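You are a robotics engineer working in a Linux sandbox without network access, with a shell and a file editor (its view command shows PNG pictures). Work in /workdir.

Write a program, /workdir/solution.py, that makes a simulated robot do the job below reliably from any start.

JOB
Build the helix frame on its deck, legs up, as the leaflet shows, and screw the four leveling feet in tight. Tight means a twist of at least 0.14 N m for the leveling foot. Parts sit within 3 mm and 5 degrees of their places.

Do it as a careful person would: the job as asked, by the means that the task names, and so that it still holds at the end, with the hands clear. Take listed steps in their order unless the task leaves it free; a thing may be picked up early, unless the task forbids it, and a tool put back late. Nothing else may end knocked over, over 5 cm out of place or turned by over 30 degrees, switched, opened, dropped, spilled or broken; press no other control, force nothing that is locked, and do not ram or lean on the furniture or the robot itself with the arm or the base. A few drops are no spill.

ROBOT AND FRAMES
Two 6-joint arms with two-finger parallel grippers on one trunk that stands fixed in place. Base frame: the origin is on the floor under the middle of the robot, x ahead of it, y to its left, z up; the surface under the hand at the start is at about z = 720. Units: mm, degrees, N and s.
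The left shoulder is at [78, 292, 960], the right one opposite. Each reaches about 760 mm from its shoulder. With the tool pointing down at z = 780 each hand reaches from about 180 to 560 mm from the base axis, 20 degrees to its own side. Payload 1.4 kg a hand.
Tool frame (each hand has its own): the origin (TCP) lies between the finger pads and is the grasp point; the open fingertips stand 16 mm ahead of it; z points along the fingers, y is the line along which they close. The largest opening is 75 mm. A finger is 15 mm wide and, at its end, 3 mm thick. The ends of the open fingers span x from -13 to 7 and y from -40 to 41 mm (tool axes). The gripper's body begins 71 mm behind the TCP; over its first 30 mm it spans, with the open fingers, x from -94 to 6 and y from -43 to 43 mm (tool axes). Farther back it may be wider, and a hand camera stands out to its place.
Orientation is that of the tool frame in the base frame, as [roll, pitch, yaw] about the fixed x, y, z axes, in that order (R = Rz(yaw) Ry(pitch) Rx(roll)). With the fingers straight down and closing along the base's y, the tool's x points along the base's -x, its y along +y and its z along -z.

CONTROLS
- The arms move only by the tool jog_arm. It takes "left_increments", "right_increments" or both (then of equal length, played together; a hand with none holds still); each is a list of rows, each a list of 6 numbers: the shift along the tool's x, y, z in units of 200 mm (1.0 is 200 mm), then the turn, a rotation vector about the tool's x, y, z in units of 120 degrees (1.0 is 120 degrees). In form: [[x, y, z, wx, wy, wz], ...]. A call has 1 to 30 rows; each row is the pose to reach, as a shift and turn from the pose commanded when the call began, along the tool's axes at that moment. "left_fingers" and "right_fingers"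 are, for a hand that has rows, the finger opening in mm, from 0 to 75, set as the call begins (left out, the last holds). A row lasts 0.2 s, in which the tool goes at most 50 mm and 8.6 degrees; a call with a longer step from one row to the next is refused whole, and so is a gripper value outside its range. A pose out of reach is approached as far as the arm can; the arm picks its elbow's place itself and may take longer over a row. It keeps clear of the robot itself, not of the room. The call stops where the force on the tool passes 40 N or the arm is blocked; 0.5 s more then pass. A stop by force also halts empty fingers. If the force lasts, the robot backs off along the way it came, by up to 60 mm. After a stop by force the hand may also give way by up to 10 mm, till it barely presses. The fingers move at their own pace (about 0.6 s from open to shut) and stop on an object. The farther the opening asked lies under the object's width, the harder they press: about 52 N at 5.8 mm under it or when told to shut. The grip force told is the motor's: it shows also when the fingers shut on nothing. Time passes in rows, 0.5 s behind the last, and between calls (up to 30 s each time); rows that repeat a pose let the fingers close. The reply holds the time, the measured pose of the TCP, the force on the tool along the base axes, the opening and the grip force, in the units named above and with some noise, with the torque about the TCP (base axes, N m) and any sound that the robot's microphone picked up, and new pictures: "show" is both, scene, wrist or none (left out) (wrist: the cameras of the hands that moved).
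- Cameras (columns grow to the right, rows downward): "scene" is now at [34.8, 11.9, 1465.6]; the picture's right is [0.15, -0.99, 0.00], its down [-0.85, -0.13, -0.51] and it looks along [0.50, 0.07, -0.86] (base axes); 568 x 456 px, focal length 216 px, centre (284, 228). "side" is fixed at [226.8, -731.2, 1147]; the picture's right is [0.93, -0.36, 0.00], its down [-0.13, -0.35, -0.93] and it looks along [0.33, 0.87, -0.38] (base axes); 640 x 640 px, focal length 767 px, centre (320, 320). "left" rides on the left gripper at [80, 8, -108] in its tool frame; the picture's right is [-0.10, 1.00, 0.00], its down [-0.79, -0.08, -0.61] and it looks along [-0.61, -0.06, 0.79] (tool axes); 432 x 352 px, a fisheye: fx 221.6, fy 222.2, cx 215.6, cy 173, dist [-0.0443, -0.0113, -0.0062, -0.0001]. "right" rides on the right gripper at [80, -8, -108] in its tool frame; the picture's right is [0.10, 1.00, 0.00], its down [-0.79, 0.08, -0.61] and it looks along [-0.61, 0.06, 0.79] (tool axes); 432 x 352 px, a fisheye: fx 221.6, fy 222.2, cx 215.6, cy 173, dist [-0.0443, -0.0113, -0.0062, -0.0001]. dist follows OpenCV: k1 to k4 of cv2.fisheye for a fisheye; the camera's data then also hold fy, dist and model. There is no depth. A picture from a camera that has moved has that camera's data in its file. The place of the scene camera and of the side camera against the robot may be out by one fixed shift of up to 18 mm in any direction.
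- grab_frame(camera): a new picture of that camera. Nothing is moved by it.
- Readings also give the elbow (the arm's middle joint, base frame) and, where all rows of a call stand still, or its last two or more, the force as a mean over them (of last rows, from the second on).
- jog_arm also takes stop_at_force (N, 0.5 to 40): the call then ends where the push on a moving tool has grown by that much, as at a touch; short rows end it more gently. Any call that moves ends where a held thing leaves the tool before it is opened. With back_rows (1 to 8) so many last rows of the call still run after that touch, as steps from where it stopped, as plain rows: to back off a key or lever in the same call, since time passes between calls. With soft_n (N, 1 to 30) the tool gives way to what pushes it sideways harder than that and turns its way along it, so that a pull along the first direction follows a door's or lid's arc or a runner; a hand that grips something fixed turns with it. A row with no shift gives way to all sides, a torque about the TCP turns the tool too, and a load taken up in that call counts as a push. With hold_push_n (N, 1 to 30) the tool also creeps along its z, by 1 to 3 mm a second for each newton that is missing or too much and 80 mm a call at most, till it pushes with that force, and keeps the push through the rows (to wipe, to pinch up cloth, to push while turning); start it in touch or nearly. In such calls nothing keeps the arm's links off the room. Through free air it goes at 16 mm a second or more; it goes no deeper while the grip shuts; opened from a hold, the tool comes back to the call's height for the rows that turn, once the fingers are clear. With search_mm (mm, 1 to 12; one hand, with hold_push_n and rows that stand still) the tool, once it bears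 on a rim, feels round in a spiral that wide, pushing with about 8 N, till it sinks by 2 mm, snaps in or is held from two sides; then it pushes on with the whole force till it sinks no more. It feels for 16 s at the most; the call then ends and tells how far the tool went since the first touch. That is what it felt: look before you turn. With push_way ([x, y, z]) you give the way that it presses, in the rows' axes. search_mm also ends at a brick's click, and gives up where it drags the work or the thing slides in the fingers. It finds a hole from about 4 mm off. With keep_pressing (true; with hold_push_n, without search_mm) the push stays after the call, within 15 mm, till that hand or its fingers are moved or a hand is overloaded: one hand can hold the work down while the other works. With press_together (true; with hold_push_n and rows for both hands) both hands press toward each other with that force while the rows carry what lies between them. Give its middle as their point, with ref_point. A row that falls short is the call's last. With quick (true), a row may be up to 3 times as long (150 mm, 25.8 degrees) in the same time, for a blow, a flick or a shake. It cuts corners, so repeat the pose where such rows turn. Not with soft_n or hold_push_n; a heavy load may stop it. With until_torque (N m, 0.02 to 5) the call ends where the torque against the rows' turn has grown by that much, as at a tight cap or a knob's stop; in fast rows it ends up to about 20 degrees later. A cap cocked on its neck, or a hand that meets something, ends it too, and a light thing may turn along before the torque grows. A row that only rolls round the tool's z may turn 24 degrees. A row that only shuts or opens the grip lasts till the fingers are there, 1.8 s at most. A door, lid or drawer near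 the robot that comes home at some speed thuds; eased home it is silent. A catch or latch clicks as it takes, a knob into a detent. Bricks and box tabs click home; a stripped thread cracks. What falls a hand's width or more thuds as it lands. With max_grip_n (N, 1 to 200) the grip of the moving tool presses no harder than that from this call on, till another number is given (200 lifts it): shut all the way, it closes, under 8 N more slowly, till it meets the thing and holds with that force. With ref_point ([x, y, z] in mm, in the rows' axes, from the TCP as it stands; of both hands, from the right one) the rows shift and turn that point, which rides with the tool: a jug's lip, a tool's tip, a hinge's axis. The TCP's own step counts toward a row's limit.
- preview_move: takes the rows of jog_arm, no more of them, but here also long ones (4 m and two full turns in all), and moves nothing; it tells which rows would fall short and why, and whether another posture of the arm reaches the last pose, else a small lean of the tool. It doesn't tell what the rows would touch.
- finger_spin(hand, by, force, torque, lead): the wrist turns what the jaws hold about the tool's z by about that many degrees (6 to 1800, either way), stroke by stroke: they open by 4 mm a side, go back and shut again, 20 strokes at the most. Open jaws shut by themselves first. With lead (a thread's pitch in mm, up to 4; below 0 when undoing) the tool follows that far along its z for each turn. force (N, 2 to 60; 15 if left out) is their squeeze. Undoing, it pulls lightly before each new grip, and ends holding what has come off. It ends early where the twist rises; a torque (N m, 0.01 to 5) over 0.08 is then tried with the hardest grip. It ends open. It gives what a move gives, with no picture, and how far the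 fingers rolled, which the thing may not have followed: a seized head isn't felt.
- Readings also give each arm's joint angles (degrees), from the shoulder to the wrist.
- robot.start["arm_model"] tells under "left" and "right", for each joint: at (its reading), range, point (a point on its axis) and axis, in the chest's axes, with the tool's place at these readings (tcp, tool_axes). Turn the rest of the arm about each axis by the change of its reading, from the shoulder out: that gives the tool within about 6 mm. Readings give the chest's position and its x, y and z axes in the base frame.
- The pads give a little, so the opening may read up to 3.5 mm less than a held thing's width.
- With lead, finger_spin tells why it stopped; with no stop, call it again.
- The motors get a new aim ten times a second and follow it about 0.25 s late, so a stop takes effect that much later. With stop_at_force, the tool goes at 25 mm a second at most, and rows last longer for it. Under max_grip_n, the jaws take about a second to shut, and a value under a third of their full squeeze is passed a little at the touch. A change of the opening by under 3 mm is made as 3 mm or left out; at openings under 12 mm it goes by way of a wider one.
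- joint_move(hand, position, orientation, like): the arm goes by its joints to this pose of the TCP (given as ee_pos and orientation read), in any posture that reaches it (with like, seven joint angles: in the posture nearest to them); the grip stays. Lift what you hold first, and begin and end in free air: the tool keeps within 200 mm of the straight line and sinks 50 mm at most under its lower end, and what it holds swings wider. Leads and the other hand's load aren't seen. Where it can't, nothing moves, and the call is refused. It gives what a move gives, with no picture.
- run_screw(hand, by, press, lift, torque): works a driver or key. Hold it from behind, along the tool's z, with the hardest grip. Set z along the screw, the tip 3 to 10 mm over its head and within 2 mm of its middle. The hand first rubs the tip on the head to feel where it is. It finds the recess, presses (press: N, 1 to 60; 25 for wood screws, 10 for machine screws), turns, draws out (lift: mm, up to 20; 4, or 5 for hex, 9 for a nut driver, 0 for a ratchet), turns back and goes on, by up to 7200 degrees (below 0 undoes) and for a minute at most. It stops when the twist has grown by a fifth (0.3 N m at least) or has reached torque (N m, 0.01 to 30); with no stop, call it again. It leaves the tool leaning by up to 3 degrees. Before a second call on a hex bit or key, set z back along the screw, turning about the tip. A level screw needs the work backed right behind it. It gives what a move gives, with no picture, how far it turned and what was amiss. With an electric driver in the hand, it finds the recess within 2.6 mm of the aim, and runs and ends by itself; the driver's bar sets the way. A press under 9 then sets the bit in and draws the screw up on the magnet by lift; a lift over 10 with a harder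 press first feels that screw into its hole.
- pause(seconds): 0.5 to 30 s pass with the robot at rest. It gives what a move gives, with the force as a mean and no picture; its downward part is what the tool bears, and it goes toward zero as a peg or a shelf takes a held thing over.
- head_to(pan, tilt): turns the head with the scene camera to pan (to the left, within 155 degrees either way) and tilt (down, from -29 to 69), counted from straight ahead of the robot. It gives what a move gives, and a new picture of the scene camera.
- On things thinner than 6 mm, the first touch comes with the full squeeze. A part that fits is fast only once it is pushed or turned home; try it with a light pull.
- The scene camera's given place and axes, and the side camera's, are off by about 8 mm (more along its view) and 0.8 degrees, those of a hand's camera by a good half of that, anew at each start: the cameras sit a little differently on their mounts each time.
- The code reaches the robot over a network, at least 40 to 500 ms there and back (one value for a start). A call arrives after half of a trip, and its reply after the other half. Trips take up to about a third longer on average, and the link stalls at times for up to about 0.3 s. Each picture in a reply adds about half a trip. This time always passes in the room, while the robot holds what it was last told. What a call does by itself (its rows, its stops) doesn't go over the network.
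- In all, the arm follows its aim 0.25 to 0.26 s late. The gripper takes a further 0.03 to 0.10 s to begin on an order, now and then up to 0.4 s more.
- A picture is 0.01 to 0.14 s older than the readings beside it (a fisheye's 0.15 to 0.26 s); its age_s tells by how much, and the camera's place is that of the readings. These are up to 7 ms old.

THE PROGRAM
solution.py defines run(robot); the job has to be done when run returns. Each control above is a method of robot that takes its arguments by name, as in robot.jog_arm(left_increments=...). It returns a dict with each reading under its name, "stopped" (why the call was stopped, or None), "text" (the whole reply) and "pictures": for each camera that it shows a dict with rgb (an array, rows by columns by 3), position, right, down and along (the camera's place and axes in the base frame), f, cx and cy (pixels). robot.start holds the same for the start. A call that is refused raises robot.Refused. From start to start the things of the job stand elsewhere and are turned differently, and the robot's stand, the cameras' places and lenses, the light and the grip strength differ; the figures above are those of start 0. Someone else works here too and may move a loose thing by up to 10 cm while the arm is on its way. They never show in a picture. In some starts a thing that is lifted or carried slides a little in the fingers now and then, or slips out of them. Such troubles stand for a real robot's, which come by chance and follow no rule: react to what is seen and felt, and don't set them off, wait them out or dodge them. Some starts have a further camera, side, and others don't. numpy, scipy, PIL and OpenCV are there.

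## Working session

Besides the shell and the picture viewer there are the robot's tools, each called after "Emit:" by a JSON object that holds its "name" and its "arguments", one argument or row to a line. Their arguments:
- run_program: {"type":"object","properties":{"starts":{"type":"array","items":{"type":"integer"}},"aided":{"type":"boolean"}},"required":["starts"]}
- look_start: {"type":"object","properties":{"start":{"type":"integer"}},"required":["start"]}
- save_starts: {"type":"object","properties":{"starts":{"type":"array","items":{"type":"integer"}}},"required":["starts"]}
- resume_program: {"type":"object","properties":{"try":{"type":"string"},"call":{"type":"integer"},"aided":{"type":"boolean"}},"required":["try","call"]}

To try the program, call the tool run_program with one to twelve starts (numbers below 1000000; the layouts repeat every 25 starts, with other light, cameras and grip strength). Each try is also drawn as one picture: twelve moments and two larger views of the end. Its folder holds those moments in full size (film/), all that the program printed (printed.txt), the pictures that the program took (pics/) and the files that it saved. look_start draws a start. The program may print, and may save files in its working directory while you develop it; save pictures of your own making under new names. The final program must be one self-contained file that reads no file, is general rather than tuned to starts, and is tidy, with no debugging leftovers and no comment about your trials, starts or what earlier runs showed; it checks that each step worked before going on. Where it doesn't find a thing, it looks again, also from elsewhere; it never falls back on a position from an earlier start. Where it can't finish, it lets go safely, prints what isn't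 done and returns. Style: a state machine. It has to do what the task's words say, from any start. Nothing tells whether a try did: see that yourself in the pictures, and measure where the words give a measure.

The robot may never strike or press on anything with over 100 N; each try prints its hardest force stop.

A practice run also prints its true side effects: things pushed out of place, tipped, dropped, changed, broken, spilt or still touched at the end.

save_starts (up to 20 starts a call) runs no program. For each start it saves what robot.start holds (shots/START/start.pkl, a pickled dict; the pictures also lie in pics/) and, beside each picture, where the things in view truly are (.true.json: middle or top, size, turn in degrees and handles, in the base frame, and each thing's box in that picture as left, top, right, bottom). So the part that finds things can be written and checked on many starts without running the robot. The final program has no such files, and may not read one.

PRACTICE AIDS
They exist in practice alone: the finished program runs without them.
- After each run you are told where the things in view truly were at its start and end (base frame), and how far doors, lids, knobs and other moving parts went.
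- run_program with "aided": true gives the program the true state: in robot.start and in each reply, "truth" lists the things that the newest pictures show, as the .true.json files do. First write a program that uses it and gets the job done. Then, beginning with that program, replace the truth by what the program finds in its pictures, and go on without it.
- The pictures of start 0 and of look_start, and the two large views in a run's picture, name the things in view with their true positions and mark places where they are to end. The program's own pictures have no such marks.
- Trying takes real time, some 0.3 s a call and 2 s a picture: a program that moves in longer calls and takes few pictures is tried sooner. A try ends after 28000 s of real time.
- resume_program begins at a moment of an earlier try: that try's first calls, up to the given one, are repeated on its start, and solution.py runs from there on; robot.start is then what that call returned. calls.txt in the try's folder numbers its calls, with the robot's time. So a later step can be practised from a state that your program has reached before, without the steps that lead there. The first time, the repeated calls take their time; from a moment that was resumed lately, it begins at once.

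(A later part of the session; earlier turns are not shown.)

```bash
cd /workdir/dev; cat src/62_relief.py src/63_feet.py src/65_plan.py
```

```text
# ---------------------------------------------------------------- obstacles

class Relief:
    """The height of whatever stands on each spot of the table."""

    LOW, CELL, SIZE = np.array([-100.0, -850.0]), 2.0, (550, 850)

    def __init__(self, blocks):
        self.heights = np.full(self.SIZE, TABLE, np.float32)
        self.widened = {0: self.heights}
        for block in sorted(blocks, key=lambda block: block[:, 2].max()):
            outline = np.rint((block[:, 1::-1] - self.LOW[::-1]) * 16 / self.CELL).astype(np.int32)
            cv2.fillConvexPoly(self.heights, cv2.convexHull(outline), float(block[:, 2].max()), shift=4)

    def above(self, points, margin=0):
        """How high each point is over the things under it, these being widened by margin."""
        if margin not in self.widened:
            disc = cv2.getStructuringElement(cv2.MORPH_ELLIPSE, (2 * round(abs(margin) / self.CELL) + 1,) * 2)
            self.widened[margin] = (cv2.dilate if margin > 0 else cv2.erode)(self.heights, disc)
        cell = np.clip(np.rint((points[..., :2] - self.LOW) / self.CELL), 0, np.array(self.SIZE) - 1).astype(int)
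        return points[..., 2] - self.widened[margin][cell[..., 0], cell[..., 1]]


def fences(deck, joist_rack):
    """Blocks that keep the hands off the robot's own plate and shoulders, the leaflet behind the deck and the wall."""
    back = carry(deck, DECK.blocks[0])[:, 0].max() + 28
    left = carry(joist_rack, JOIST_RACK.blocks[0])[:, 1].max() + 90
    boxes = [box((-100, 120), span(0, 820), (TABLE, 900)), box((-100, 1000), (max(left, 440), 850), (TABLE, 1500))]
    boxes += [box((-100, 120), span(y, 120), (TABLE, 1050)) for y in (-300, 300)]
    boxes += [box((back + 0.4 * h, 1000), span(deck[1, 3] - 30, 520), (TABLE, TABLE + h + 20)) for h in range(0, 280, 20)]
    return [corners(block) for block in boxes]
# ---------------------------------------------------------------- finding the feet

PAD_RADIUS = 11.2  # the raised disc on a foot's head
RIM_HIGH, RIM_LOW = 5.0, -5.0  # where the head's knurled wall ends
STABLE_TILTS = np.array([0, 48, 94, 180])  # on its stud, on stud and rim, on its rim, on its head
RIM = np.arange(28) * 2 * math.pi / 28


def lengthen(vectors):
    return vectors / (np.linalg.norm(vectors, axis=-1, keepdims=True) + 1e-9)


def spokes(axes, sight):
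    """Unit vectors all round each axis, the first one square to the line of sight."""
    side = lengthen(np.cross(axes, sight + 1e-3))
    return np.cos(RIM)[:, None] * side[:, None] + np.sin(RIM)[:, None] * np.cross(axes, side)[:, None]


def darkness(rgb):
    """High on dark grey, low on wood even in shadow; shadows add a constant."""
    red, blue = np.log(rgb[..., 0] + 6), np.log(rgb[..., 2] + 6)
    return -(red + 0.7 * (red - blue))


class Patch:
    """What a view shows round one point, as by a plain camera that looks straight at it."""

    CELL, HALF = 0.7, 70

    def __init__(self, view, point):
        self.point, self.range = point, norm(point - view.pose[:3, 3])
        self.axes = aligned(view.pose, unit(point - view.pose[:3, 3]))[:3, :3]
        steps = np.arange(-self.HALF, self.HALF + 1) * self.CELL
        pixels = view.pixels(point + steps[None, :, None] * self.axes[:, 0] + steps[:, None, None] * self.axes[:, 1])
        rgb, clear = view.sample(pixels), view.clear(pixels, view.open)
        self.dark = np.where(clear, darkness(rgb), np.nan)
        self.shine = np.where(clear, np.log(rgb[..., 2] + 6), np.nan)
        self.seen = clear[self.HALF - 22:self.HALF + 23, self.HALF - 22:self.HALF + 23].mean()
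        self.step = max(1.0, 1.1 * self.range / view.focal[0])

    def at(self, image, points):
        xy = points[..., :2] * (self.range / self.CELL / (self.range + points[..., 2:])) + self.HALF + 0.5
        cell = np.clip(xy, 0, 2 * self.HALF).astype(np.int32)
        return image[cell[..., 1], cell[..., 0]]

    def contrast(self, image, points, outward, most):
        outward = lengthen(outward * (1, 1, 0)) * self.step
        return np.nan_to_num(np.clip((self.at(image, points - outward) - self.at(image, points + outward)) / most, -0.4, 1))

    def score(self, centres, axes):
        """How well feet with these middles of the head and axes (stud to pad) match the picture."""
        centres, axes = (centres - self.point) @ self.axes, axes @ self.axes
        sight = lengthen(centres + (0, 0, self.range))
        facing = -(axes * sight).sum(1)
        round_ = spokes(axes, sight)
        toward = -(round_ * sight[:, None]).sum(2)
        end = np.where(toward * facing[:, None] > 0, -1, 1)
        rim = centres[:, None] + HEAD_RADIUS * round_ + np.where(end > 0, RIM_HIGH, RIM_LOW)[..., None] * axes[:, None]
        out = round_ * abs(facing)[:, None, None] + (end * abs(toward))[..., None] * axes[:, None] / (abs(facing) + 1e-3).clip(0.8)[:, None, None]
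        flanks = round_[:, [0, 0, 14, 14]]
        sides = centres[:, None] + HEAD_RADIUS * flanks + np.array([2, -4, 2, -4])[:, None] * axes[:, None]
        total = 0.85 * self.contrast(self.dark, rim, out, 0.4).mean(1) + 0.15 * self.contrast(self.dark, sides, flanks, 0.4).mean(1)
        pad = centres[:, None] + PAD_RADIUS * round_ + HEAD / 2 * axes[:, None]
        total += 0.4 * self.contrast(self.shine, pad, round_, 0.35).mean(1) * np.clip(facing * 3, 0, 1)
        depths = np.array([3.0, 6.5, 10.0])
        stud = centres[:, None] - (HEAD / 2 + depths)[:, None] * axes[:, None]
        shown = (facing[:, None] < 0) | (depths * np.sqrt(1 - facing[:, None] ** 2) > 14 * facing[:, None])
        beside = [self.at(self.shine, stud + sign * 7 * round_[:, :1]) for sign in (1, -1)]
        gleam = np.nan_to_num(np.clip((self.at(self.shine, stud) - np.maximum(*beside) - 0.1) / 0.5, -0.3, 1))
        return total + 0.45 * (gleam * shown).mean(1)


def resting(relief):
    """Sets feet of given places and axes down on what lies under them, and favours stable tilts."""
    rings = [(HEAD / 2, PAD_RADIUS), (RIM_HIGH, HEAD_RADIUS), (RIM_LOW - 1, HEAD_RADIUS), (-HEAD / 2 - STUD, STUD_RADIUS)]

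    def rest(centres, axes):
        round_ = spokes(axes, EX)[:, ::2]
        gaps = np.array([relief.above(centres[:, None] + z * axes[:, None] + r * round_, -2).min(1) for z, r in rings])
        in_hole = (axes[:, 2] > 0.98) & (relief.above(centres * (1, 1, 0)) < -TABLE - 20)
        tilts = np.degrees(np.arccos(axes[:, 2].clip(-1, 1)))
        stable = np.exp(-((tilts[:, None] - STABLE_TILTS) / 6) ** 2).max(1)
        return centres - np.where(in_hole, gaps[2], gaps.min(0))[:, None] * EZ, 0.1 * stable
    return rest


def fit_foot(views, centre, axes, spread, swing, adjust):
    """The likeliest pose of a foot near centre with an axis near one of axes, and its score.

    spread is a matrix that turns unit noise into errors of place, swing the error of the axis.
    """
    patches = [patch for patch in (Patch(view, centre) for view in views) if patch.seen > 0.3]
    if not patches:
        return None, 0.0
    rng = np.random.default_rng(0)
    centres, axes = np.tile(centre, (2400, 1)), np.resize(axes, (2400, 3))
    for scale, kept in ((1.0, 100), (0.4, 60), (0.25, 30), (0.15, 15), (0.08, 1)):
        noise = rng.normal(size=(2, len(axes), 3)) * scale * (np.arange(len(axes)) % 12 > 0)[:, None]
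        centres, axes = centres + noise[0] @ spread.T, lengthen(axes + noise[1] @ swing.T)
        centres, favour = adjust(centres, axes)
        scores = sum(patch.score(centres, axes) for patch in patches) / sum(patch.seen for patch in patches)
        best = np.argsort(-scores - favour)[:kept]
        centres, axes = np.repeat(centres[best], 12, 0), np.repeat(axes[best], 12, 0)
    return aligned(shift(*centres[0]), axes[0]), scores[best[0]]


def any_axes():
    """Axes that a foot at rest may have."""
    tilts = np.radians([*np.repeat(STABLE_TILTS, (2, 3, 3, 2)), 20, 70, 125, 155])
    return np.array([(math.sin(t) * math.cos(y), math.sin(t) * math.sin(y), math.cos(t)) for y in RIM for t in tilts])


def fit_lying_foot(views, relief, centre, spread):
    return fit_foot(views, centre, any_axes(), np.diag([spread, spread, 0]), 0.13 * np.eye(3), resting(relief))


def dark_spots(views, region, count):
    """Places near the table, within a mask on GRID, that look dark and about a foot wide."""
    total, weight = np.zeros(GRID.shape[:2]), np.zeros(GRID.shape[:2])
    for view in views:
        pixels = view.pixels(np.dstack([GRID, np.full(GRID.shape[:2], TABLE + 16)]))
        dark, clear = darkness(view.sample(pixels)), view.clear(pixels, view.open)
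        blob = cv2.morphologyEx(dark, cv2.MORPH_TOPHAT, cv2.getStructuringElement(cv2.MORPH_ELLIPSE, (13, 13)))
        total += cv2.GaussianBlur(np.minimum(blob, 0.8), (0, 0), 2.2) * clear
        weight += clear
    score = total / (weight + 0.3) * region
    peaks = np.argwhere((score == ndimage.maximum_filter(score, 7)) & (score > 0.1))
    return [np.r_[GRID[i, j], TABLE + 16] for i, j in sorted(peaks, key=lambda at: -score[tuple(at)])[:count]]


def near(pose, spread, swing):
    """Favours feet that are close to a pose."""
    def keep(centres, axes):
        off = ((centres - pose[:3, 3]) @ np.linalg.inv(spread).T) ** 2
        return centres, -0.012 * (off.sum(1) + ((axes - pose[:3, 2]) ** 2).sum(1) / math.radians(swing) ** 2)
    return keep
# ---------------------------------------------------------------- how each kind of part is held and where it goes

class Kind:
    """Grasps are tool poses in the part's frame, seats are poses of the part in the deck's frame."""

    def __init__(self, shape, grasps, seats, turns, lift):
        grasps = [g for g in grasps if not within(carry(g[0], BODY_POINTS), shape.boxes, 10).any()]
        self.shape, self.seats, self.lift = shape, seats, lift
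        self.grasps, self.costs, self.widths, self.openings = (np.array(column) for column in zip(*grasps))
        self.turns = np.array([turn(z=angle) for angle in np.arange(turns) * 360 / turns])


def joist_grasps(length):
    return [(down((x, 0, -10), yaw, tilt), 0.05 * max(abs(x) - 25, 0) + 0.08 * abs(tilt), JOIST_WIDTH, 28)
            for x in np.arange(20 - length / 2, length / 2 - 10, 10) for yaw in (0, 180) for tilt in range(-30, 41, 10)
            if length < 300 or min(abs(x - notch) for notch in CROSS_ROWS) > 14]


def leg_grasps():
    return [(down((0, 0, -22), yaw, tilt) @ shift(2, 0, -5), 0.06 * abs(tilt), LEG_WIDTH, 46)
            for yaw in range(0, 360, 90) for tilt in range(-45, 61, 15)]


def head_grasp(yaw, tilt, depth=5.0):
    """A grasp of a foot's head, with the fingertips this far beyond its middle."""
    return down((0, 0, 0), yaw, tilt) @ shift(1.5, 0, depth - 16)


def foot_grasps():
    yaws = range(0, 360, 15)
    heads = [(head_grasp(yaw, tilt), 0.07 * abs(tilt), 2 * HEAD_RADIUS, opening)
             for yaw in yaws for tilt in range(-90, 91, 15) for opening in (46, 39)]
    studs = [(down((0, 0, -HEAD / 2 - 7), yaw, 180 + tilt) @ shift(1, 0, -11.5 + 0.1 * abs(tilt)),
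              0.1 * abs(tilt), 2 * STUD_RADIUS, 26) for yaw in yaws for tilt in (-20, -10, 0, 10, 20)]
    return [(pose, cost + 4 * (opening == 39), width, opening) for pose, cost, width, opening in heads + studs]


KINDS = {
    "long joist": Kind(LONG_JOIST, joist_grasps(320), [shift(0, y, FRAME_TOP) for y in LONG_ROWS], 2, 68),
    "cross joist": Kind(CROSS_JOIST, joist_grasps(260), [planar(x, 0, FRAME_TOP, 90) for x in CROSS_ROWS], 2, 68),
    "leg": Kind(LEG, leg_grasps(), [shift(x, y, DECK_TOP + LEG_HEIGHT) for x, y in POCKETS], 4, 60),
    "foot": Kind(FOOT, foot_grasps(), [shift(x, y, DECK_TOP + LEG_HEIGHT + THREAD + HEAD / 2) for x, y in POCKETS], 24, 42),
}

# ---------------------------------------------------------------- planning

NEEDED, PLENTY = 6.0, 16.0  # room of a posture that will just do, and that leaves nothing to wish for
NEVER = -1000.0
STAND_OFF = 55.0  # how far a hand keeps back before it takes a part from the other


def other(hand):
    return HANDS[hand == "left"]


def hand_blocks(opening):
    """Boxes, in the tool's frame, that hold the gripper with its camera."""
    blocks = [box((-94, 6), span(0, 96), (-105, -68)), box((-80, -8), span(0, 72), (-260, -105)),
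              box((66, 110), span(0, 52), (-135, -95)), box((0, 70), span(0, 20), (-126, -106))]
    levels = np.unique(FINGER_POINTS[:, 2])
    for low, high in zip(levels, levels[1:]):
        layer = FINGER_POINTS[(FINGER_POINTS[:, 2] >= low) & (FINGER_POINTS[:, 2] <= high)]
        blocks += [box(layer[:, 0], side * (layer[:, 1] + opening / 2), (low, high)) for side in (1, -1)]
    return np.array(blocks)


class Route:
    """One way to bring a part nearer to its seat: who takes it and how, and where it goes."""

    def __init__(self, score, part, seat, hand=None, grasp=None, passed=False, stop=None):
        self.score, self.part, self.seat, self.hand, self.grasp, self.passed = score, part, seat, hand, grasp, passed
        self.stop = seat if stop is None else stop


class Planner:
    """Chooses hands, grasps and ways from what the world model holds."""

    def __init__(self, world):
        self.world, self.fences = world, []

    def relief(self, without=()):
        world = self.world
        return Relief([block for item in world.items if item not in without and item.parent not in HANDS and not item.lost
                       for block in carry(world.pose(item), item.shape.blocks)] + self.fences)

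    def ease(self, hand, tools, openings, relief, lift):
        """A score for working at each of these tool poses, having come straight down by lift."""
        room = np.minimum(self.world.room(hand, tools), self.world.room(hand, shift(z=lift) @ tools) + 3)
        openings, scores = np.broadcast_to(openings, room.shape), np.full(room.shape, NEVER)
        tips = hand_points(0)[:, 2] > -25
        for opening in np.unique(openings):
            tried = (room > NEEDED) & (openings == opening)
            if tried.any():
                points = carry_all(tools[tried], hand_points(opening))
                free = (relief.above(points[:, tips], 2).min(1) > 2) & (relief.above(points[:, ~tips], 6).min(1) > 7)
                snug = relief.above(points, 8).min(1) < 4
                scores[tried] = np.where(free, np.minimum(room[tried], PLENTY) - 1.5 * snug, NEVER)
        return scores

    def takes(self, hand, part, pose, relief):
        kind = KINDS[part.kind]
        return self.ease(hand, pose @ kind.grasps, kind.openings, relief, kind.lift)

    def puts(self, hand, part, seat, relief, grasps=None):
        """For each grasp, the score of seating the part, and the best of its like turns."""
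        kind = KINDS[part.kind]
        grasps = kind.grasps if grasps is None else grasps
        tools = (self.world.frame("deck") @ kind.seats[seat] @ kind.turns)[:, None] @ grasps
        scores = self.ease(hand, tools, np.median(kind.widths) + 14, relief, kind.lift)
        return scores.max(0), scores.argmax(0)

    def routes(self, parts, seats):
        """The best route for each of these like parts to each of these free seats."""
        kind, world = KINDS[parts[0].kind], self.world
        around = self.relief(parts)
        puts = {(hand, seat): self.puts(hand, parts[0], seat, around)[0] - kind.costs for hand in HANDS for seat in seats}
        legs_between = functools.lru_cache(None)(lambda hand, stop, seat: np.minimum(
            self.takes(hand, parts[0], world.frame("deck") @ kind.seats[stop], around) - kind.costs, puts[hand, seat]).max())
        found = {}
        for part in parts:
            relief = self.relief([part])
            for hand in HANDS:
                takes = self.takes(hand, part, world.pose(part), relief) - kind.costs
                direct = {seat: np.minimum(takes, puts[hand, seat]) + 0.01 * (takes + puts[hand, seat]) for seat in seats}
                for seat in seats:
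                    options = [found.get((part, seat), Route(NEVER, part, seat)),
                               Route(direct[seat].max(), part, seat, hand, direct[seat].argmax())]
                    if options[1].score < 5 and takes.max() > NEVER / 2:
                        if part.kind in ("leg", "foot"):
                            options += [Route(min(direct[stop].max(), legs_between(other(hand), stop, seat)) - 8, part, seat,
                                              hand, direct[stop].argmax(), stop=stop) for stop in seats if stop != seat]
                        score, grasp, _ = self.pair(kind, kind.grasps, kind.widths, takes, puts[other(hand), seat])
                        options.append(Route(score - 8, part, seat, hand, grasp, passed=True))
                    found[part, seat] = max(options, key=lambda route: route.score)
        return found

    def next_route(self, parts, seats):
        """Shares the seats out among the parts, and gives the hardest of the routes that can be gone."""
        found = self.routes(parts, seats)
        count = min(len(parts), len(seats))
        shares = [[found[pair] for pair in zip(some, order)]
                  for some in itertools.combinations(parts, count) for order in itertools.permutations(seats, count)]
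        best = max(shares, key=lambda routes: sum(max(route.score, -100) for route in routes))
        return min((route for route in best if route.score > NEVER / 2), key=lambda route: route.score, default=None)

    @staticmethod
    def pair(kind, grasps, widths, gives, gets):
        """The best giving and receiving grasps that leave each other alone, with their score."""
        givers, getters = (np.flatnonzero(scores > NEVER / 2) for scores in (gives, gets))
        scores = np.minimum.outer(gives[givers] + 4, gets[getters]) + 0.1 * np.add.outer(gives[givers], gets[getters])
        wrists = [carry_all(poses, BODY_POINTS[::4]) for poses in (grasps[givers], kind.grasps[getters])]
        apart = distance.cdist(*(w.reshape(-1, 3) for w in wrists)) if scores.size else np.zeros(0)
        count = len(BODY_POINTS[::4])
        scores[apart.reshape(len(givers), count, len(getters), count).min((1, 3)) < 75] = NEVER
        for at in np.argsort(-scores, axis=None)[:150]:
            i, j = np.unravel_index(at, scores.shape)
            if scores[i, j] < NEVER / 2:
                break
            giver, getter = givers[i], getters[j]
            points = carry(inv(grasps[giver]) @ kind.grasps[getter], hand_points(kind.openings[getter]))
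            tips = hand_points(0)[:, 2] > -5
            blocks = hand_blocks(widths[giver] + 8)
            if not within(points[tips], blocks, 1).any() and not within(points[~tips], blocks, 12).any():
                return scores[i, j], giver, getter
        return NEVER, None, None

    def stroke(self, foot):
        """The hand, tilt and yaws, in clockwise order, of the best stroke for turning a foot."""
        centre, relief = shift(*self.world.pose(foot)[:3, 3]), self.relief([foot])
        yaws, best = np.arange(360, -360, -5.0), (NEVER, None, 0, [])
        for hand, tilt in itertools.product(HANDS, (0, 12, 24, 36, 48)):
            tools = centre @ np.array([head_grasp(yaw, tilt, 2.0) for yaw in yaws[:72]])
            labels, count = ndimage.label(np.tile(self.ease(hand, tools, 48, relief, 30), 2) > NEEDED + 1)
            if count:
                run = yaws[labels == np.bincount(labels)[1:].argmax() + 1]
                best = max(best, (min(len(run) * 5, 200) - 2.0 * tilt, hand, tilt, run), key=lambda entry: entry[0])
        return best[1:]

    def meeting(self, part, giver, given, gotten):
        """A pose of the part in the air at which one hand can hold it by given and the other by gotten."""
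        rng, world, relief = np.random.default_rng(0), self.world, self.relief()
        turns = Rotation.random(6000, random_state=1).as_rotvec(degrees=True)
        turns[::2] *= (0.05, 0.05, 1.0)
        places = np.tile(np.eye(4), (len(turns), 1, 1))
        places[:, :3, :3] = Rotation.from_rotvec(turns, degrees=True).as_matrix()
        places[:, :3, 3] = rng.uniform((280, -70, 900), (460, 70, 1040), (len(turns), 3))
        places = places @ shift(*-(given[:3, 3] + gotten[:3, 3]) / 2)
        tools = {giver: places @ given, other(giver): places @ gotten}
        room = np.min([world.room(hand, tools[hand] @ shift(z=-back)) for hand in HANDS for back in (0, STAND_OFF)], 0)
        wrists = {hand: carry_all(tools[hand], np.array([(-44.0, 0, -190)]))[:, 0] for hand in HANDS}
        apart = wrists["left"][:, 1] - wrists["right"][:, 1]
        scores = np.minimum(room, 20) + 0.05 * np.minimum(apart, 330) - 3 * sum(t[:, 2, 2] for t in tools.values())
        for at in np.argsort(-np.where((room > NEEDED) & (apart > 120), scores, NEVER))[:100]:
            points = np.vstack([carry(places[at], part.shape.skin), *(carry(t[at], hand_points(50)) for t in tools.values())])
            if room[at] > NEEDED and relief.above(points, 20).min() > 25:
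                return places[at]
        return None

    def vantage(self, hand, point, far, yaw):
        """A tool pose from which the hand's camera has a clear view of a point, turned by about yaw."""
        away = point[:2] - self.world.chains[hand].base[:2]
        options = list(itertools.product((0, 30, 70), (0, -20, 20, -40, 40), range(-30, 61, 10)))
        tools = np.array([down(point, math.degrees(math.atan2(away[1], away[0])) + yaw + more, tilt)
                          @ shift(0.24 * (far + back) - 80, 0, 108 - 0.97 * (far + back))
                          for back, more, tilt in options])
        clear = self.relief().above(carry_all(tools, hand_points(75)), 16).min(1) > 25
        scores = np.minimum(self.world.room(hand, tools), 12) - abs(np.array(options)) @ (0.05, 0.04, 0.06)
        return tools[np.where(clear, scores, NEVER).argmax()]

    def way(self, hand, goal, opening):
        """Joint angles that lead to a tool pose over the things on the table and past the other arm."""
        world, relief, start = self.world, self.relief(), self.world.tool(hand)

        def outline(side, gape):
            held = world.held(side)
            return np.vstack([hand_points(gape), *([carry(held.pose, held.shape.skin)] if held else [])])

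        def raised(pose, level):
            inward = unit(np.r_[world.chains[hand].base[:2] - pose[:2, 3], 0])
            tries = np.array([shift(*(inward * step + EZ * (level - pose[2, 3]))) @ pose for step in range(0, 160, 20)])
            return tries[np.minimum(world.room(hand, tries), NEEDED).argmax()]

        joints = world.joints(other(hand))
        rival = cKDTree(np.vstack([carry(world.tool(other(hand)), outline(other(hand), world.openings[other(hand)])),
                                   np.linspace(joints[2], joints[3], 10)]))
        points, top, best = outline(hand, opening), max(start[2, 3], goal[2, 3]), (np.inf, None)
        detours = [[], *([raised(pose, top + rise) for pose in (start, goal)] for rise in (0, 35, 80, 130, 190))]
        detours += [[goal @ shift(z=-90)], [start @ shift(z=-90)]]
        for vias in detours:
            if all(world.room(hand, via) > 0 for via in vias):
                stops = [world.angles[hand]] + [world.readings(hand, pose) for pose in (*vias, goal)]
                path = np.vstack([np.linspace(a, b, 2 + int(abs(b - a).max() / 3.5)) for a, b in zip(stops, stops[1:])])
                swept = carry_all(np.array([world.tool(hand, angles) for angles in path]), points)
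                clear = np.minimum(relief.above(swept, 16).min(1), rival.query(swept[:, ::3])[0].min(1) - 25)
                cost = (np.clip(22 - clear, 0, 60) ** 2).sum() + len(path)
                best = min(best, (cost, stops[1:]), key=lambda entry: entry[0])
                if clear.min() > 22:
                    break
        return best[1]

    def pull(self, edge):
        """The shift that brings the deck nearer to the arms, yet well on the table and clear of other things."""
        world = self.world
        deck = world.frame("deck")
        rim = carry(deck, DECK.skin[DECK.skin[:, 2] == 0])
        others = cKDTree(np.vstack([carry(world.pose(item), item.shape.skin)[:, :2] for item in world.items
                                    if item.parent != "deck" and not item.lost]))
        most, best = deck[0, 3] - max(edge + 105, 345), (0.0, np.zeros(3))
        for length, side in itertools.product(np.arange(most, 15, -10), range(-40, 41, 10)):
            way = np.array([-length, side, 0.0])
            gaps = [others.query((rim + way * share)[:, :2])[0].min() for share in np.linspace(0, 1, 12)]
            if min(gaps) > min(gaps[0] - 2, 10):
                best = max(best, (length + 1.5 * min(min(gaps), 18) - 0.3 * abs(side), way), key=lambda entry: entry[0])
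        return best[1]
```

```bash
cd /workdir/dev; cat src/90_job.py
```

```text
# ---------------------------------------------------------------- the job

PARKS = {"left": down((270, 310, 980)), "right": down((270, -390, 980))}
IN_BERTH = {"long joist": (3, 0.6, 0.3, 0.5, 0.1, 0.3), "cross joist": (3, 0.6, 0.3, 0.5, 0.1, 0.3),
            "leg": (1.5, 1.5, 0.3, 1, 1, 1.5)}
IN_SEAT = {"long joist": (1.5, 1.5, 2.5, 1, 1, 0.5), "cross joist": (1.5, 1.5, 2.5, 1, 1, 0.5),
           "leg": (1.5, 1.5, 2.5, 1, 1, 1.5)}
BEARINGS = {"long joist": [(-60, 0, -47), (60, 0, -47)], "cross joist": [(-105, 0, -40), (105, 0, -40)],
            "leg": [(0, 0, -LEG_HEIGHT)], "foot": [(0, 0, -HEAD / 2 - STUD)]}
TURNS = 1440.0  # degrees that a foot takes to run down its thread
SNUG, TIGHT = 0.17, 0.36  # N m as read, which includes the wrist's friction


def ledges(name, seat):
    """The heights over its seat at which a part may catch on its way down, with the offset that gets it past each."""
    outward = np.sign(KINDS[name].seats[seat][:3, 3]) * (1, 1, 0)
    if name == "long joist":
        return [(32, 3.5 * outward)] * bool(outward.any()) + [(7, 0 * outward)]
    if name == "cross joist":
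        return [(40, 0.7 * outward), (32, 0.7 * outward), (20, 0 * outward)]
    if name == "leg":
        return [(40, -2.5 * outward), (32, 1.0 * outward)]
    return [(7, 0 * outward)]


class Job:
    """A state machine: each state is a method that returns the next one."""

    def __init__(self, robot):
        self.robot, self.world = robot, World(robot.start)
        self.planner = Planner(self.world)
        self.arms = {hand: Arm(robot, self.world, hand) for hand in HANDS}
        self.route, self.edge, self.like = None, None, np.eye(4)
        self.feet_seen = False
        self.setbacks = collections.Counter()
        self.world.items = [
            Item("deck", DECK, "deck", np.eye(4)), Item("rack", JOIST_RACK, "joist rack", np.eye(4)),
            Item("rack", LEG_RACK, "leg rack", np.eye(4)), *(Item("leg", LEG, "leg rack", berth) for berth in LEG_BERTHS),
            *(Item(name, KINDS[name].shape, "joist rack", berth) for name, berth in JOIST_BERTHS)]

    def run(self):
        state = self.begin
        while state:
            try:
                state = state()
            except self.robot.Refused as refusal:
                state = self.again(f"a move was refused ({refusal})", self.recover)

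    def again(self, trouble, state):
        """Notes a setback, and goes on with state unless there have been too many since the last success."""
        print(trouble)
        self.setbacks["lately"] += 1
        return state if self.setbacks["lately"] <= 12 else self.give_up

    # ------------------------------------------------------------ helpers

    def parts(self, name):
        return [item for item in self.world.items if item.kind == name]

    def travel(self, hand, goal, opening=None, show=False):
        arm = self.arms[hand]
        stops = [stop + arm.droop for stop in self.planner.way(hand, goal, opening or arm.opening)]
        arm.play([*np.repeat(stops, 2, axis=0), stops[-1]], fingers=opening, show=show)
        if not arm.sure or abs(arm.aim - arm.angles).max() > 2.5:
            arm.jump(stops[-1])

    def park(self, hand):
        if norm(gap(self.arms[hand].tool, PARKS[hand])[:3]) > 50:
            self.travel(hand, PARKS[hand])

    def view(self, camera):
        pictures = (self.arms[camera].reply.pop("pictures", None) if camera in HANDS else None) or {}
        return self.world.view({"pictures": pictures} if camera in pictures else self.robot.grab_frame(camera=camera), camera)

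    def look(self, hand, free=None, wide=False, scene=False):
        free = {item: np.array(sigma, float) for item, sigma in (free or {}).items()}
        return self.world.observe([self.view(camera) for camera in [hand] + ["scene"] * scene], free, wide)

    def look_from(self, hand, point, far, yaw, free=None, wide=False):
        self.travel(hand, self.planner.vantage(hand, point, far, yaw), None if self.world.held(hand) else 75, True)
        return self.look(hand, free, wide)

    def move_foot(self, foot, pose):
        """Gives a foot a new place and axis; how it is turned about the axis is kept."""
        foot.pose = inv(self.world.frame(foot.parent)) @ rigid(aligned(self.world.pose(foot), pose[:3, 2])[:3, :3], pose[:3, 3])

    def refit_foot(self, foot, views, shifts, swing):
        """Fits a foot near where it is thought to be; shifts and swing are its errors in its parent's frame."""
        pose, axes = self.world.pose(foot), self.world.frame(foot.parent)[:3, :3]
        found, score = fit_foot(views, pose[:3, 3], pose[:3, 2], axes * shifts, axes * np.radians(swing),
                                near(pose, axes * shifts, max(swing)))
        if score > 0.7:
            self.move_foot(foot, found)
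        return score > 0.7

    def sight(self, hand, part, wide=False):
        """Looks at a part that is to be taken, and tells whether it is still there."""
        if part.kind != "foot":
            fit = self.look(hand, {part: (IN_BERTH if part.seat is None else IN_SEAT)[part.kind]}, wide)
            return fit.sound and fit.share[part] > 0.45
        fit = self.look(hand, wide=wide)
        if part.seat is not None:
            return self.refit_foot(part, fit.views, (2, 2, 2), (2, 2, 2))
        part.views = part.views[-2:] + fit.views
        relief, centre = self.planner.relief([part]), self.world.pose(part)[:3, 3]
        if fit_lying_foot(fit.views, relief, centre, 3)[1] < 0.7:
            return False
        self.move_foot(part, fit_lying_foot(part.views, relief, centre, 3)[0])
        return True

    def clasp(self, hand, part, grasp):
        """Shuts the fingers on a part, and tells whether they hold it."""
        arm, kind = self.arms[hand], KINDS[part.kind]
        arm.grip(0, max_grip_n=45 if part.kind == "foot" else 200)
        if not -3.5 < arm.opening - kind.widths[grasp] < 2.5:
            return False
        self.world.attach(part, hand)
        off = inv(kind.grasps[grasp]) @ inv(part.pose)
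        part.pose = inv(kind.grasps[grasp] @ twist(np.r_[off[:3, 3], rotvec(off[:3, :3])] * (1, 0, 1, 0, 1, 0)))
        part.seat, part.width = None, arm.opening
        return True

    def holds(self, part):
        return abs(self.arms[part.parent].opening - part.width) < 3

    def check_hold(self, part, slack):
        """Measures how a part lies in the fingers, in which it may have slid by about slack mm."""
        hand = part.parent
        if part.kind == "foot":
            leg = self.leg_in(self.route.stop)
            fit = self.look(hand, {leg: IN_BERTH["leg"]})
            self.refit_foot(part, fit.views, (slack / 3, 0.2, slack / 3), (slack / 2, 0.3, slack / 2))
            return fit.sound
        across = abs(part.pose[1, :3])
        sigma = np.r_[0.1 + slack * (1 - across), 0.1 + 0.6 * slack * across]
        return self.look(hand, {part: sigma}, slack > 3, slack > 3).sound

    def leg_in(self, seat):
        return next(leg for leg in self.parts("leg") if leg.seat == seat)

    def seat_pose(self, part, seat):
        """Where a part is to be, in the deck's frame."""
        pose = KINDS[part.kind].seats[seat] @ self.like
        if part.kind == "foot":
            pose[:2, 3] = self.leg_in(seat).pose[:2, 3]
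        return pose

    def misfit(self, part, seat):
        """How far the points on which a part bears are from their places, along the deck's axes."""
        pose = inv(self.world.frame("deck")) @ self.world.pose(part)
        return carry(pose, BEARINGS[part.kind]) - carry(self.seat_pose(part, seat), BEARINGS[part.kind])

    # ------------------------------------------------------------ finding things

    def begin(self):
        for hand, arm in self.arms.items():
            arm.jump(self.world.readings(hand, PARKS[hand]))
        return self.survey

    def survey(self):
        """Finds the deck and both racks, first from the head and then from each hand."""
        world = self.world
        for hand in HANDS:
            self.park(hand)
        view = self.view("scene")
        for base in BASES:
            pose, score = locate(view, base, [item for item in world.items if item.parent == base and not item.lost])
            print(base, score)
            if score < 0.3:
                return self.again(f"the {base} is not in sight", self.turn_head)
            if base == "deck" and abs(wrap(yaw_of(pose) - yaw_of(world.frame(base)))) > 90:
                pose = pose @ turn(z=180)
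            world.place(base, pose, (14, 14, 2))
        world.observe([view])
        if self.edge is None:
            self.edge = table_edge(view, world.frame("deck"))
            self.planner.fences = fences(world.frame("deck"), world.frame("joist rack"))
        for hand, base, offset, yaw in (("left", "deck", (-40, 110, 20), 0), ("left", "joist rack", (-40, -60, 40), 0),
                                        ("right", "deck", (-40, -130, 20), 0)):
            if not self.look_from(hand, world.frame(base)[:3, 3] + offset, 300, yaw, wide=True).sound:
                return self.again(f"the {hand} hand doesn't see the {base} where the head does", self.turn_head)
            if base == "joist rack":
                self.park(hand)
        self.feet_seen = False
        return self.find_feet

    def turn_head(self):
        pan, tilt = self.robot.start["head pan, tilt"]
        side = (-1) ** self.setbacks["lately"]
        self.world.read(self.robot.head_to(pan=pan + 12 * side, tilt=min(tilt + 5 * side, 68)))
        return self.survey

    def find_feet(self):
        """Looks over the leg rack and round it for the feet that are not yet in their legs."""
        world = self.world
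        world.items = [item for item in world.items if item.kind != "foot" or item.seat is not None]
        self.park("left")
        views = [self.look_from("right", carry(world.frame("leg rack"), (x, y, 15)), 270, yaw, wide=True).views[0]
                 for x, y, yaw in ((-80, 50, 25), (70, 70, 20), (60, 20, -25), (-70, 30, -25))]
        spots = carry(inv(world.frame("leg rack")), np.dstack([GRID, np.full(GRID.shape[:2], TABLE)]))
        relief = self.planner.relief()
        found = [fit_lying_foot(views, relief, spot, 5)
                 for spot in dark_spots(views, (abs(spots[..., :2] - (0, 30)) < (240, 200)).all(-1), 14)]
        for pose, score in sorted(found, key=lambda entry: -entry[1]):
            if score > 0.75 and len(self.parts("foot")) < 4 and all(
                    norm(gap(pose, world.pose(foot))[:3]) > 22 for foot in self.parts("foot")):
                world.items.append(Item("foot", FOOT, "leg rack", inv(world.frame("leg rack")) @ pose))
                world.items[-1].views = views
        self.feet_seen = all(leg.done for leg in self.parts("leg"))
        return self.choose if any(item.done for item in world.items) else self.draw_deck

    # ------------------------------------------------------------ building

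    def draw_deck(self):
        """Pulls the deck by one of its brackets to where the arms reach all of it."""
        world, planner = self.world, self.planner
        way, relief = planner.pull(self.edge), planner.relief()
        if norm(way) < 25:
            return self.choose
        grasps = np.array([down((i * x, j * y, 38), yaw + flip, tilt) for i in (1, -1) for j in (1, -1)
                           for x, y, yaw in ((101, 86, 90), (116, 71, 0)) for flip in (0, 180) for tilt in range(-20, 41, 10)])
        tools = world.frame("deck") @ grasps
        scores = {hand: np.minimum(planner.ease(hand, tools, 28, relief, 50), world.room(hand, shift(*way) @ tools))
                  - 0.02 * tools[:, 0, 3] + 8 * -tools[:, 2, 2] for hand in HANDS}
        hand = max(HANDS, key=lambda side: scores[side].max())
        arm, grasp = self.arms[hand], grasps[scores[hand].argmax()]
        self.park(other(hand))
        self.travel(hand, shift(z=50) @ world.frame("deck") @ grasp, 28, True)
        if not self.look(hand, wide=True).sound:
            return self.again("the deck is not where it was", self.survey)
        arm.settle(world.frame("deck") @ grasp)
        arm.grip(0, max_grip_n=200)
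        if abs(arm.opening - JOIST_WIDTH) < 3:
            start, hold = arm.tool, inv(arm.tool) @ world.frame("deck")
            lever = (start[:3, 3] - world.frame("deck")[:3, 3])[1]
            goal = nudge(start, np.r_[way + 12 * unit(way), 0, 0, -0.022 * lever])
            arm.play(arm.shaken(arm.line(goal, 5), 1.0))
            arm.relax()
            world.place("deck", arm.tool @ hold, (5, 5, 1.5))
        arm.grip(28)
        arm.slide(shift(z=70) @ arm.tool, show=True)
        if not self.look(hand, wide=True).sound:
            return self.again("the deck is not where it was pulled to", self.survey)
        if norm(planner.pull(self.edge)) > 35:
            self.setbacks["pulls"] += 1
            return self.draw_deck if self.setbacks["pulls"] < 3 else self.choose
        return self.choose

    def choose(self):
        """Picks the next part, in the leaflet's order, and plans its route."""
        for name, kind in KINDS.items():
            seats = [seat for seat in range(len(kind.seats)) if not any(p.done and p.seat == seat for p in self.parts(name))]
            if seats:
                break
        else:
            return self.finish
        if name == "foot" and not self.feet_seen:
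            return self.find_feet
        parts = [part for part in self.parts(name) if not part.done and not part.lost]
        if self.route and self.route.part in parts and self.route.part.seat not in (None, self.route.seat):
            parts, seats = [self.route.part], [self.route.seat]
        self.route = self.planner.next_route(parts, seats) if parts else None
        if self.route is None:
            self.feet_seen = False
            return self.again(f"no {name} can be taken", self.survey)
        return self.take

    def take(self):
        world, route = self.world, self.route
        hand, part, kind = route.hand, route.part, KINDS[route.part.kind]
        arm, planned = self.arms[hand], world.pose(part) @ kind.grasps[route.grasp]

        def goal():
            return world.pose(part) @ kind.grasps[route.grasp]

        self.park(other(hand))
        self.travel(hand, shift(z=kind.lift) @ planned, kind.openings[route.grasp], True)
        if not self.sight(hand, part):
            return self.again(f"the {part.kind} is not where it was", self.survey)
        if max(map(norm, gap(planned, goal()).reshape(2, 3))) > 9:
            return self.choose
        arm.settle(goal(), show=True)
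        if part.kind == "foot":
            self.look(hand)
        else:
            self.sight(hand, part)
        if norm(gap(arm.tool, goal())[:3]) > 1.8:
            arm.settle(goal())
        if norm(gap(arm.tool, goal())[:3]) > 4.5 or not self.clasp(hand, part, route.grasp):
            arm.grip(kind.openings[route.grasp])
            arm.slide(shift(z=kind.lift) @ arm.tool)
            return self.again(f"the fingers missed the {part.kind}", self.choose)
        arm.slide(shift(z=kind.lift) @ arm.tool, 6)
        return self.hand_over if route.passed else self.bring

    def hand_over(self):
        world, route, part = self.world, self.route, self.route.part
        kind, giver = KINDS[part.kind], part.parent
        taker = other(giver)
        arm, given = self.arms[taker], inv(part.pose)
        gets = self.planner.puts(taker, part, route.stop, self.planner.relief())[0] - kind.costs
        _, _, grasp = self.planner.pair(kind, given[None], [part.width], np.zeros(1), gets)
        place = None if grasp is None else self.planner.meeting(part, giver, given, kind.grasps[grasp])
        if place is None:
            return self.again(f"the {part.kind} can't be handed over", self.give_up)
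        self.travel(giver, place @ given)
        self.arms[giver].settle(place @ given)
        if not self.holds(part):
            return self.dropped

        def goal(back):
            return world.pose(part) @ kind.grasps[grasp] @ shift(z=-back)

        opening = kind.openings[grasp] + 10
        self.travel(taker, goal(STAND_OFF), opening, True)
        for back, slack in ((32 if part.kind != "foot" else 16, 7), (0, 2)):
            if part.kind == "foot":
                seen = self.refit_foot(part, [self.view(taker)], [slack] * 3, [slack] * 3)
            else:
                fit = self.look(taker, {part: np.array([1, 1, 1, 0.3, 0.3, 0.3]) * slack}, slack > 3, slack > 3)
                seen = fit.share[part] > 0.45
            if not seen:
                self.park(taker)
                return self.again(f"the other hand doesn't see the {part.kind}", self.hand_over)
            arm.settle(goal(back), show=back > 0)
        if not self.clasp(taker, part, grasp):
            arm.grip(opening)
            arm.slide(goal(STAND_OFF))
            self.park(taker)
            return self.again(f"the other hand missed the {part.kind}", self.hand_over)
        self.arms[giver].grip(self.arms[giver].opening + 18)
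        self.arms[giver].slide(self.arms[giver].tool @ shift(z=-STAND_OFF))
        self.park(giver)
        return self.bring

    def bring(self):
        """Carries the part to just over its seat, and measures how it lies in the fingers."""
        world, route, part = self.world, self.route, self.route.part
        hand, kind = part.parent, KINDS[part.kind]
        if not self.holds(part):
            return self.dropped
        score, like = self.planner.puts(hand, part, route.stop, self.planner.relief(), inv(part.pose)[None])
        if score[0] < NEVER / 2:
            return self.again(f"the {part.kind} can't be seated as it lies in the fingers", self.hand_over)
        self.like, before = kind.turns[like[0]], part.pose
        self.travel(hand, shift(z=kind.lift) @ world.frame("deck") @ self.seat_pose(part, route.stop) @ inv(part.pose), show=True)
        if not self.holds(part):
            return self.dropped
        if not self.check_hold(part, 6):
            return self.again("the deck is not where it was", self.survey)
        if max(map(norm, gap(before, part.pose).reshape(2, 3))) > 6:
            return self.again(f"the {part.kind} has slid in the fingers", self.bring)
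        return self.seat

    def seat(self):
        """Lowers the part, feeling its way past each ledge on which it may catch."""
        world, part, seat = self.world, self.route.part, self.route.stop
        arm, kind, steps = self.arms[part.parent], KINDS[part.kind], ledges(part.kind, seat)

        def tool(offset, height, yaw=0.0):
            return world.frame("deck") @ shift(*offset + height * EZ) @ self.seat_pose(part, seat) @ turn(z=yaw) @ inv(part.pose)

        def height():
            return self.misfit(part, seat)[:, 2].max()

        def shake(poses):
            poses = poses + poses[-1:] * (len(poses) % 2)
            arm.play(arm.shaken(poses + poses[-1:], [1.6] * len(poses) + [0]))

        arm.settle(tool(steps[0][1], steps[0][0] + 10), show=True)
        self.check_hold(part, 1)
        for level, offset in steps:
            if height() > level + 12:
                arm.settle(tool(offset, level + 9), show=True)
                self.look(arm.hand)
            top = min(height(), level + 5)
            if top > level - 4.3:
                shake([tool(offset, h) for h in np.arange(top, level - 8.1, -1.1)])
            for wide in (1.0, 1.5):
                if height() > level - 4.3:
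                    turns = zip(np.linspace(2, 5, 23) * wide, np.arange(23) * 0.8 + 2 * wide)
                    shake([tool(offset + radius * np.array([math.cos(a), math.sin(a), 0]), level - 3.5, (wide - 0.5) * math.sin(2.3 * a))
                           for radius, a in turns] + [tool(offset, h) for h in np.linspace(level - 4, level - 8, 5)])
            if height() > level - 4.3:
                break
        else:
            shake(arm.line(tool(np.zeros(3), -7), 2.5))
        world.loosen("deck", (1.5, 1.5, 0.4))
        self.look(arm.hand)
        if height() < 2.5 and self.holds(part):
            return self.let_go
        arm.slide(shift(z=kind.lift - height()) @ arm.tool, 4)
        return self.again(f"the {part.kind} didn't go home", self.bring)

    def let_go(self):
        """Opens the fingers, draws back and checks that the part stands in its seat."""
        world, route, part = self.world, self.route, self.route.part
        arm, kind = self.arms[part.parent], KINDS[part.kind]
        arm.relax()
        arm.grip(part.width + 16)
        part.parent, part.pose, part.seat = "deck", self.seat_pose(part, route.stop), route.stop
        arm.slide(shift(z=kind.lift) @ arm.tool, show=True)
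        world.loosen("deck", (1, 1, 0.3))
        if not self.sight(arm.hand, part):
            return self.again(f"the {part.kind} isn't seen in its seat", self.survey)
        if abs(self.misfit(part, route.stop)).max() > 3.5:
            return self.again(f"the {part.kind} isn't home", self.choose)
        if part.kind != "leg":
            part.pose = self.seat_pose(part, route.stop)
        if route.stop != route.seat:
            return self.choose
        return self.screw if part.kind == "foot" else self.tick

    def tick(self):
        self.route.part.done, self.setbacks["lately"] = True, 0
        print(f"{self.route.part.kind} {self.route.seat + 1} is in place")
        return self.choose

    def screw(self):
        """Turns a foot down with a light grip that slips when it is snug, then tightens it with a hard one."""
        world, foot = self.world, self.route.part
        leg, (hand, tilt, yaws) = self.leg_in(foot.seat), self.planner.stroke(foot)
        arm, turned, snug = self.arms[hand], 0.0, False

        def tool(yaw, rise=0.0):
            height = HEAD / 2 + THREAD * max(0.0, 1 - turned / TURNS) + 0.085 * tilt + rise
            return shift(*world.pose(leg)[:3, 3] + height * EZ) @ head_grasp(yaw, tilt, 2.5)

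        def sweep(first, last, rise):
            return arm.led([tool(yaw, rise) for yaw in np.linspace(first, last, 3 + int(abs(last - first) / 16))])[1:]

        def torque():
            return arm.torque(world.pose(leg)[:3, 3])

        self.park(other(hand))
        yaw = yaws[0]
        self.travel(hand, tool(yaw, 40), 50, True)
        self.look(hand, {leg: IN_BERTH["leg"]})
        arm.settle(tool(yaw, 6))
        while turned < 2 * TURNS:
            start = yaws[len(yaws) // 3] if snug else yaws[0]
            arm.play(sweep(yaw, start, 3) + arm.shaken([tool(start)] * 9, [*np.linspace(1.5, 0.6, 8), 0]), show=True, quick=True)
            world.loosen("deck", (1, 1, 0.3))
            self.look(hand, {leg: np.array(IN_BERTH["leg"]) / 2})
            if norm(gap(arm.tool, tool(start))[:3]) > 2.2:
                arm.settle(tool(start))
            arm.grip(0, max_grip_n=55 if snug else 15)
            if abs(arm.opening - 2 * HEAD_RADIUS + 1) > 3:
                break
            held = 0
            for yaw in np.arange(start - 2.5, max(start - 45, yaws[-1]), -2.5) if snug else ():
                arm.play(arm.aims([tool(yaw, -2)]))
                held = held + 1 + (torque() > 1.4 * TIGHT) if torque() > TIGHT else 0
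                if held > 1:
                    break
            for first, yaw in () if snug else ((start, yaws[len(yaws) // 2]), (yaws[len(yaws) // 2], yaws[-1])):
                arm.play(sweep(first, yaw, -2), quick=True)
                if torque() > SNUG + 0.003 * tilt:
                    break
            turned, snug = turned + start - yaw, not snug and torque() > SNUG + 0.003 * tilt
            arm.play(arm.shaken([shift(z=1.5) @ arm.tool] * 3, [1, 1, 0]), fingers=50)
            if held > 1:
                arm.slide(shift(z=45) @ arm.tool, show=True)
                foot.pose = shift(z=-THREAD) @ self.seat_pose(foot, foot.seat)
                self.sight(hand, foot)
                if self.misfit(foot, foot.seat)[0, 2] < 2.8 - THREAD:
                    return self.tick
                return self.again("the foot is stiff, but not down", self.screw)
        arm.grip(50)
        arm.slide(shift(z=45) @ arm.tool)
        return self.again("the foot didn't tighten", self.choose)

    # ------------------------------------------------------------ mishaps and the end

    def dropped(self):
        part = self.route.part
        self.world.attach(part, "deck")
        part.lost = True
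        return self.again(f"the {part.kind} has slipped out of the fingers", self.give_up)

    def recover(self):
        return self.give_up

    def give_up(self):
        return self.finish

    def finish(self):
        for hand in HANDS:
            self.park(hand)
        missing = {name: len(kind.seats) - sum(part.done for part in self.parts(name)) for name, kind in KINDS.items()}
        undone = ", ".join(f"{count} x {name}" for name, count in missing.items() if count)
        print(f"not done: {undone}" if undone else "the frame is built and its feet are tight")


def run(robot):
    Job(robot).run()
```

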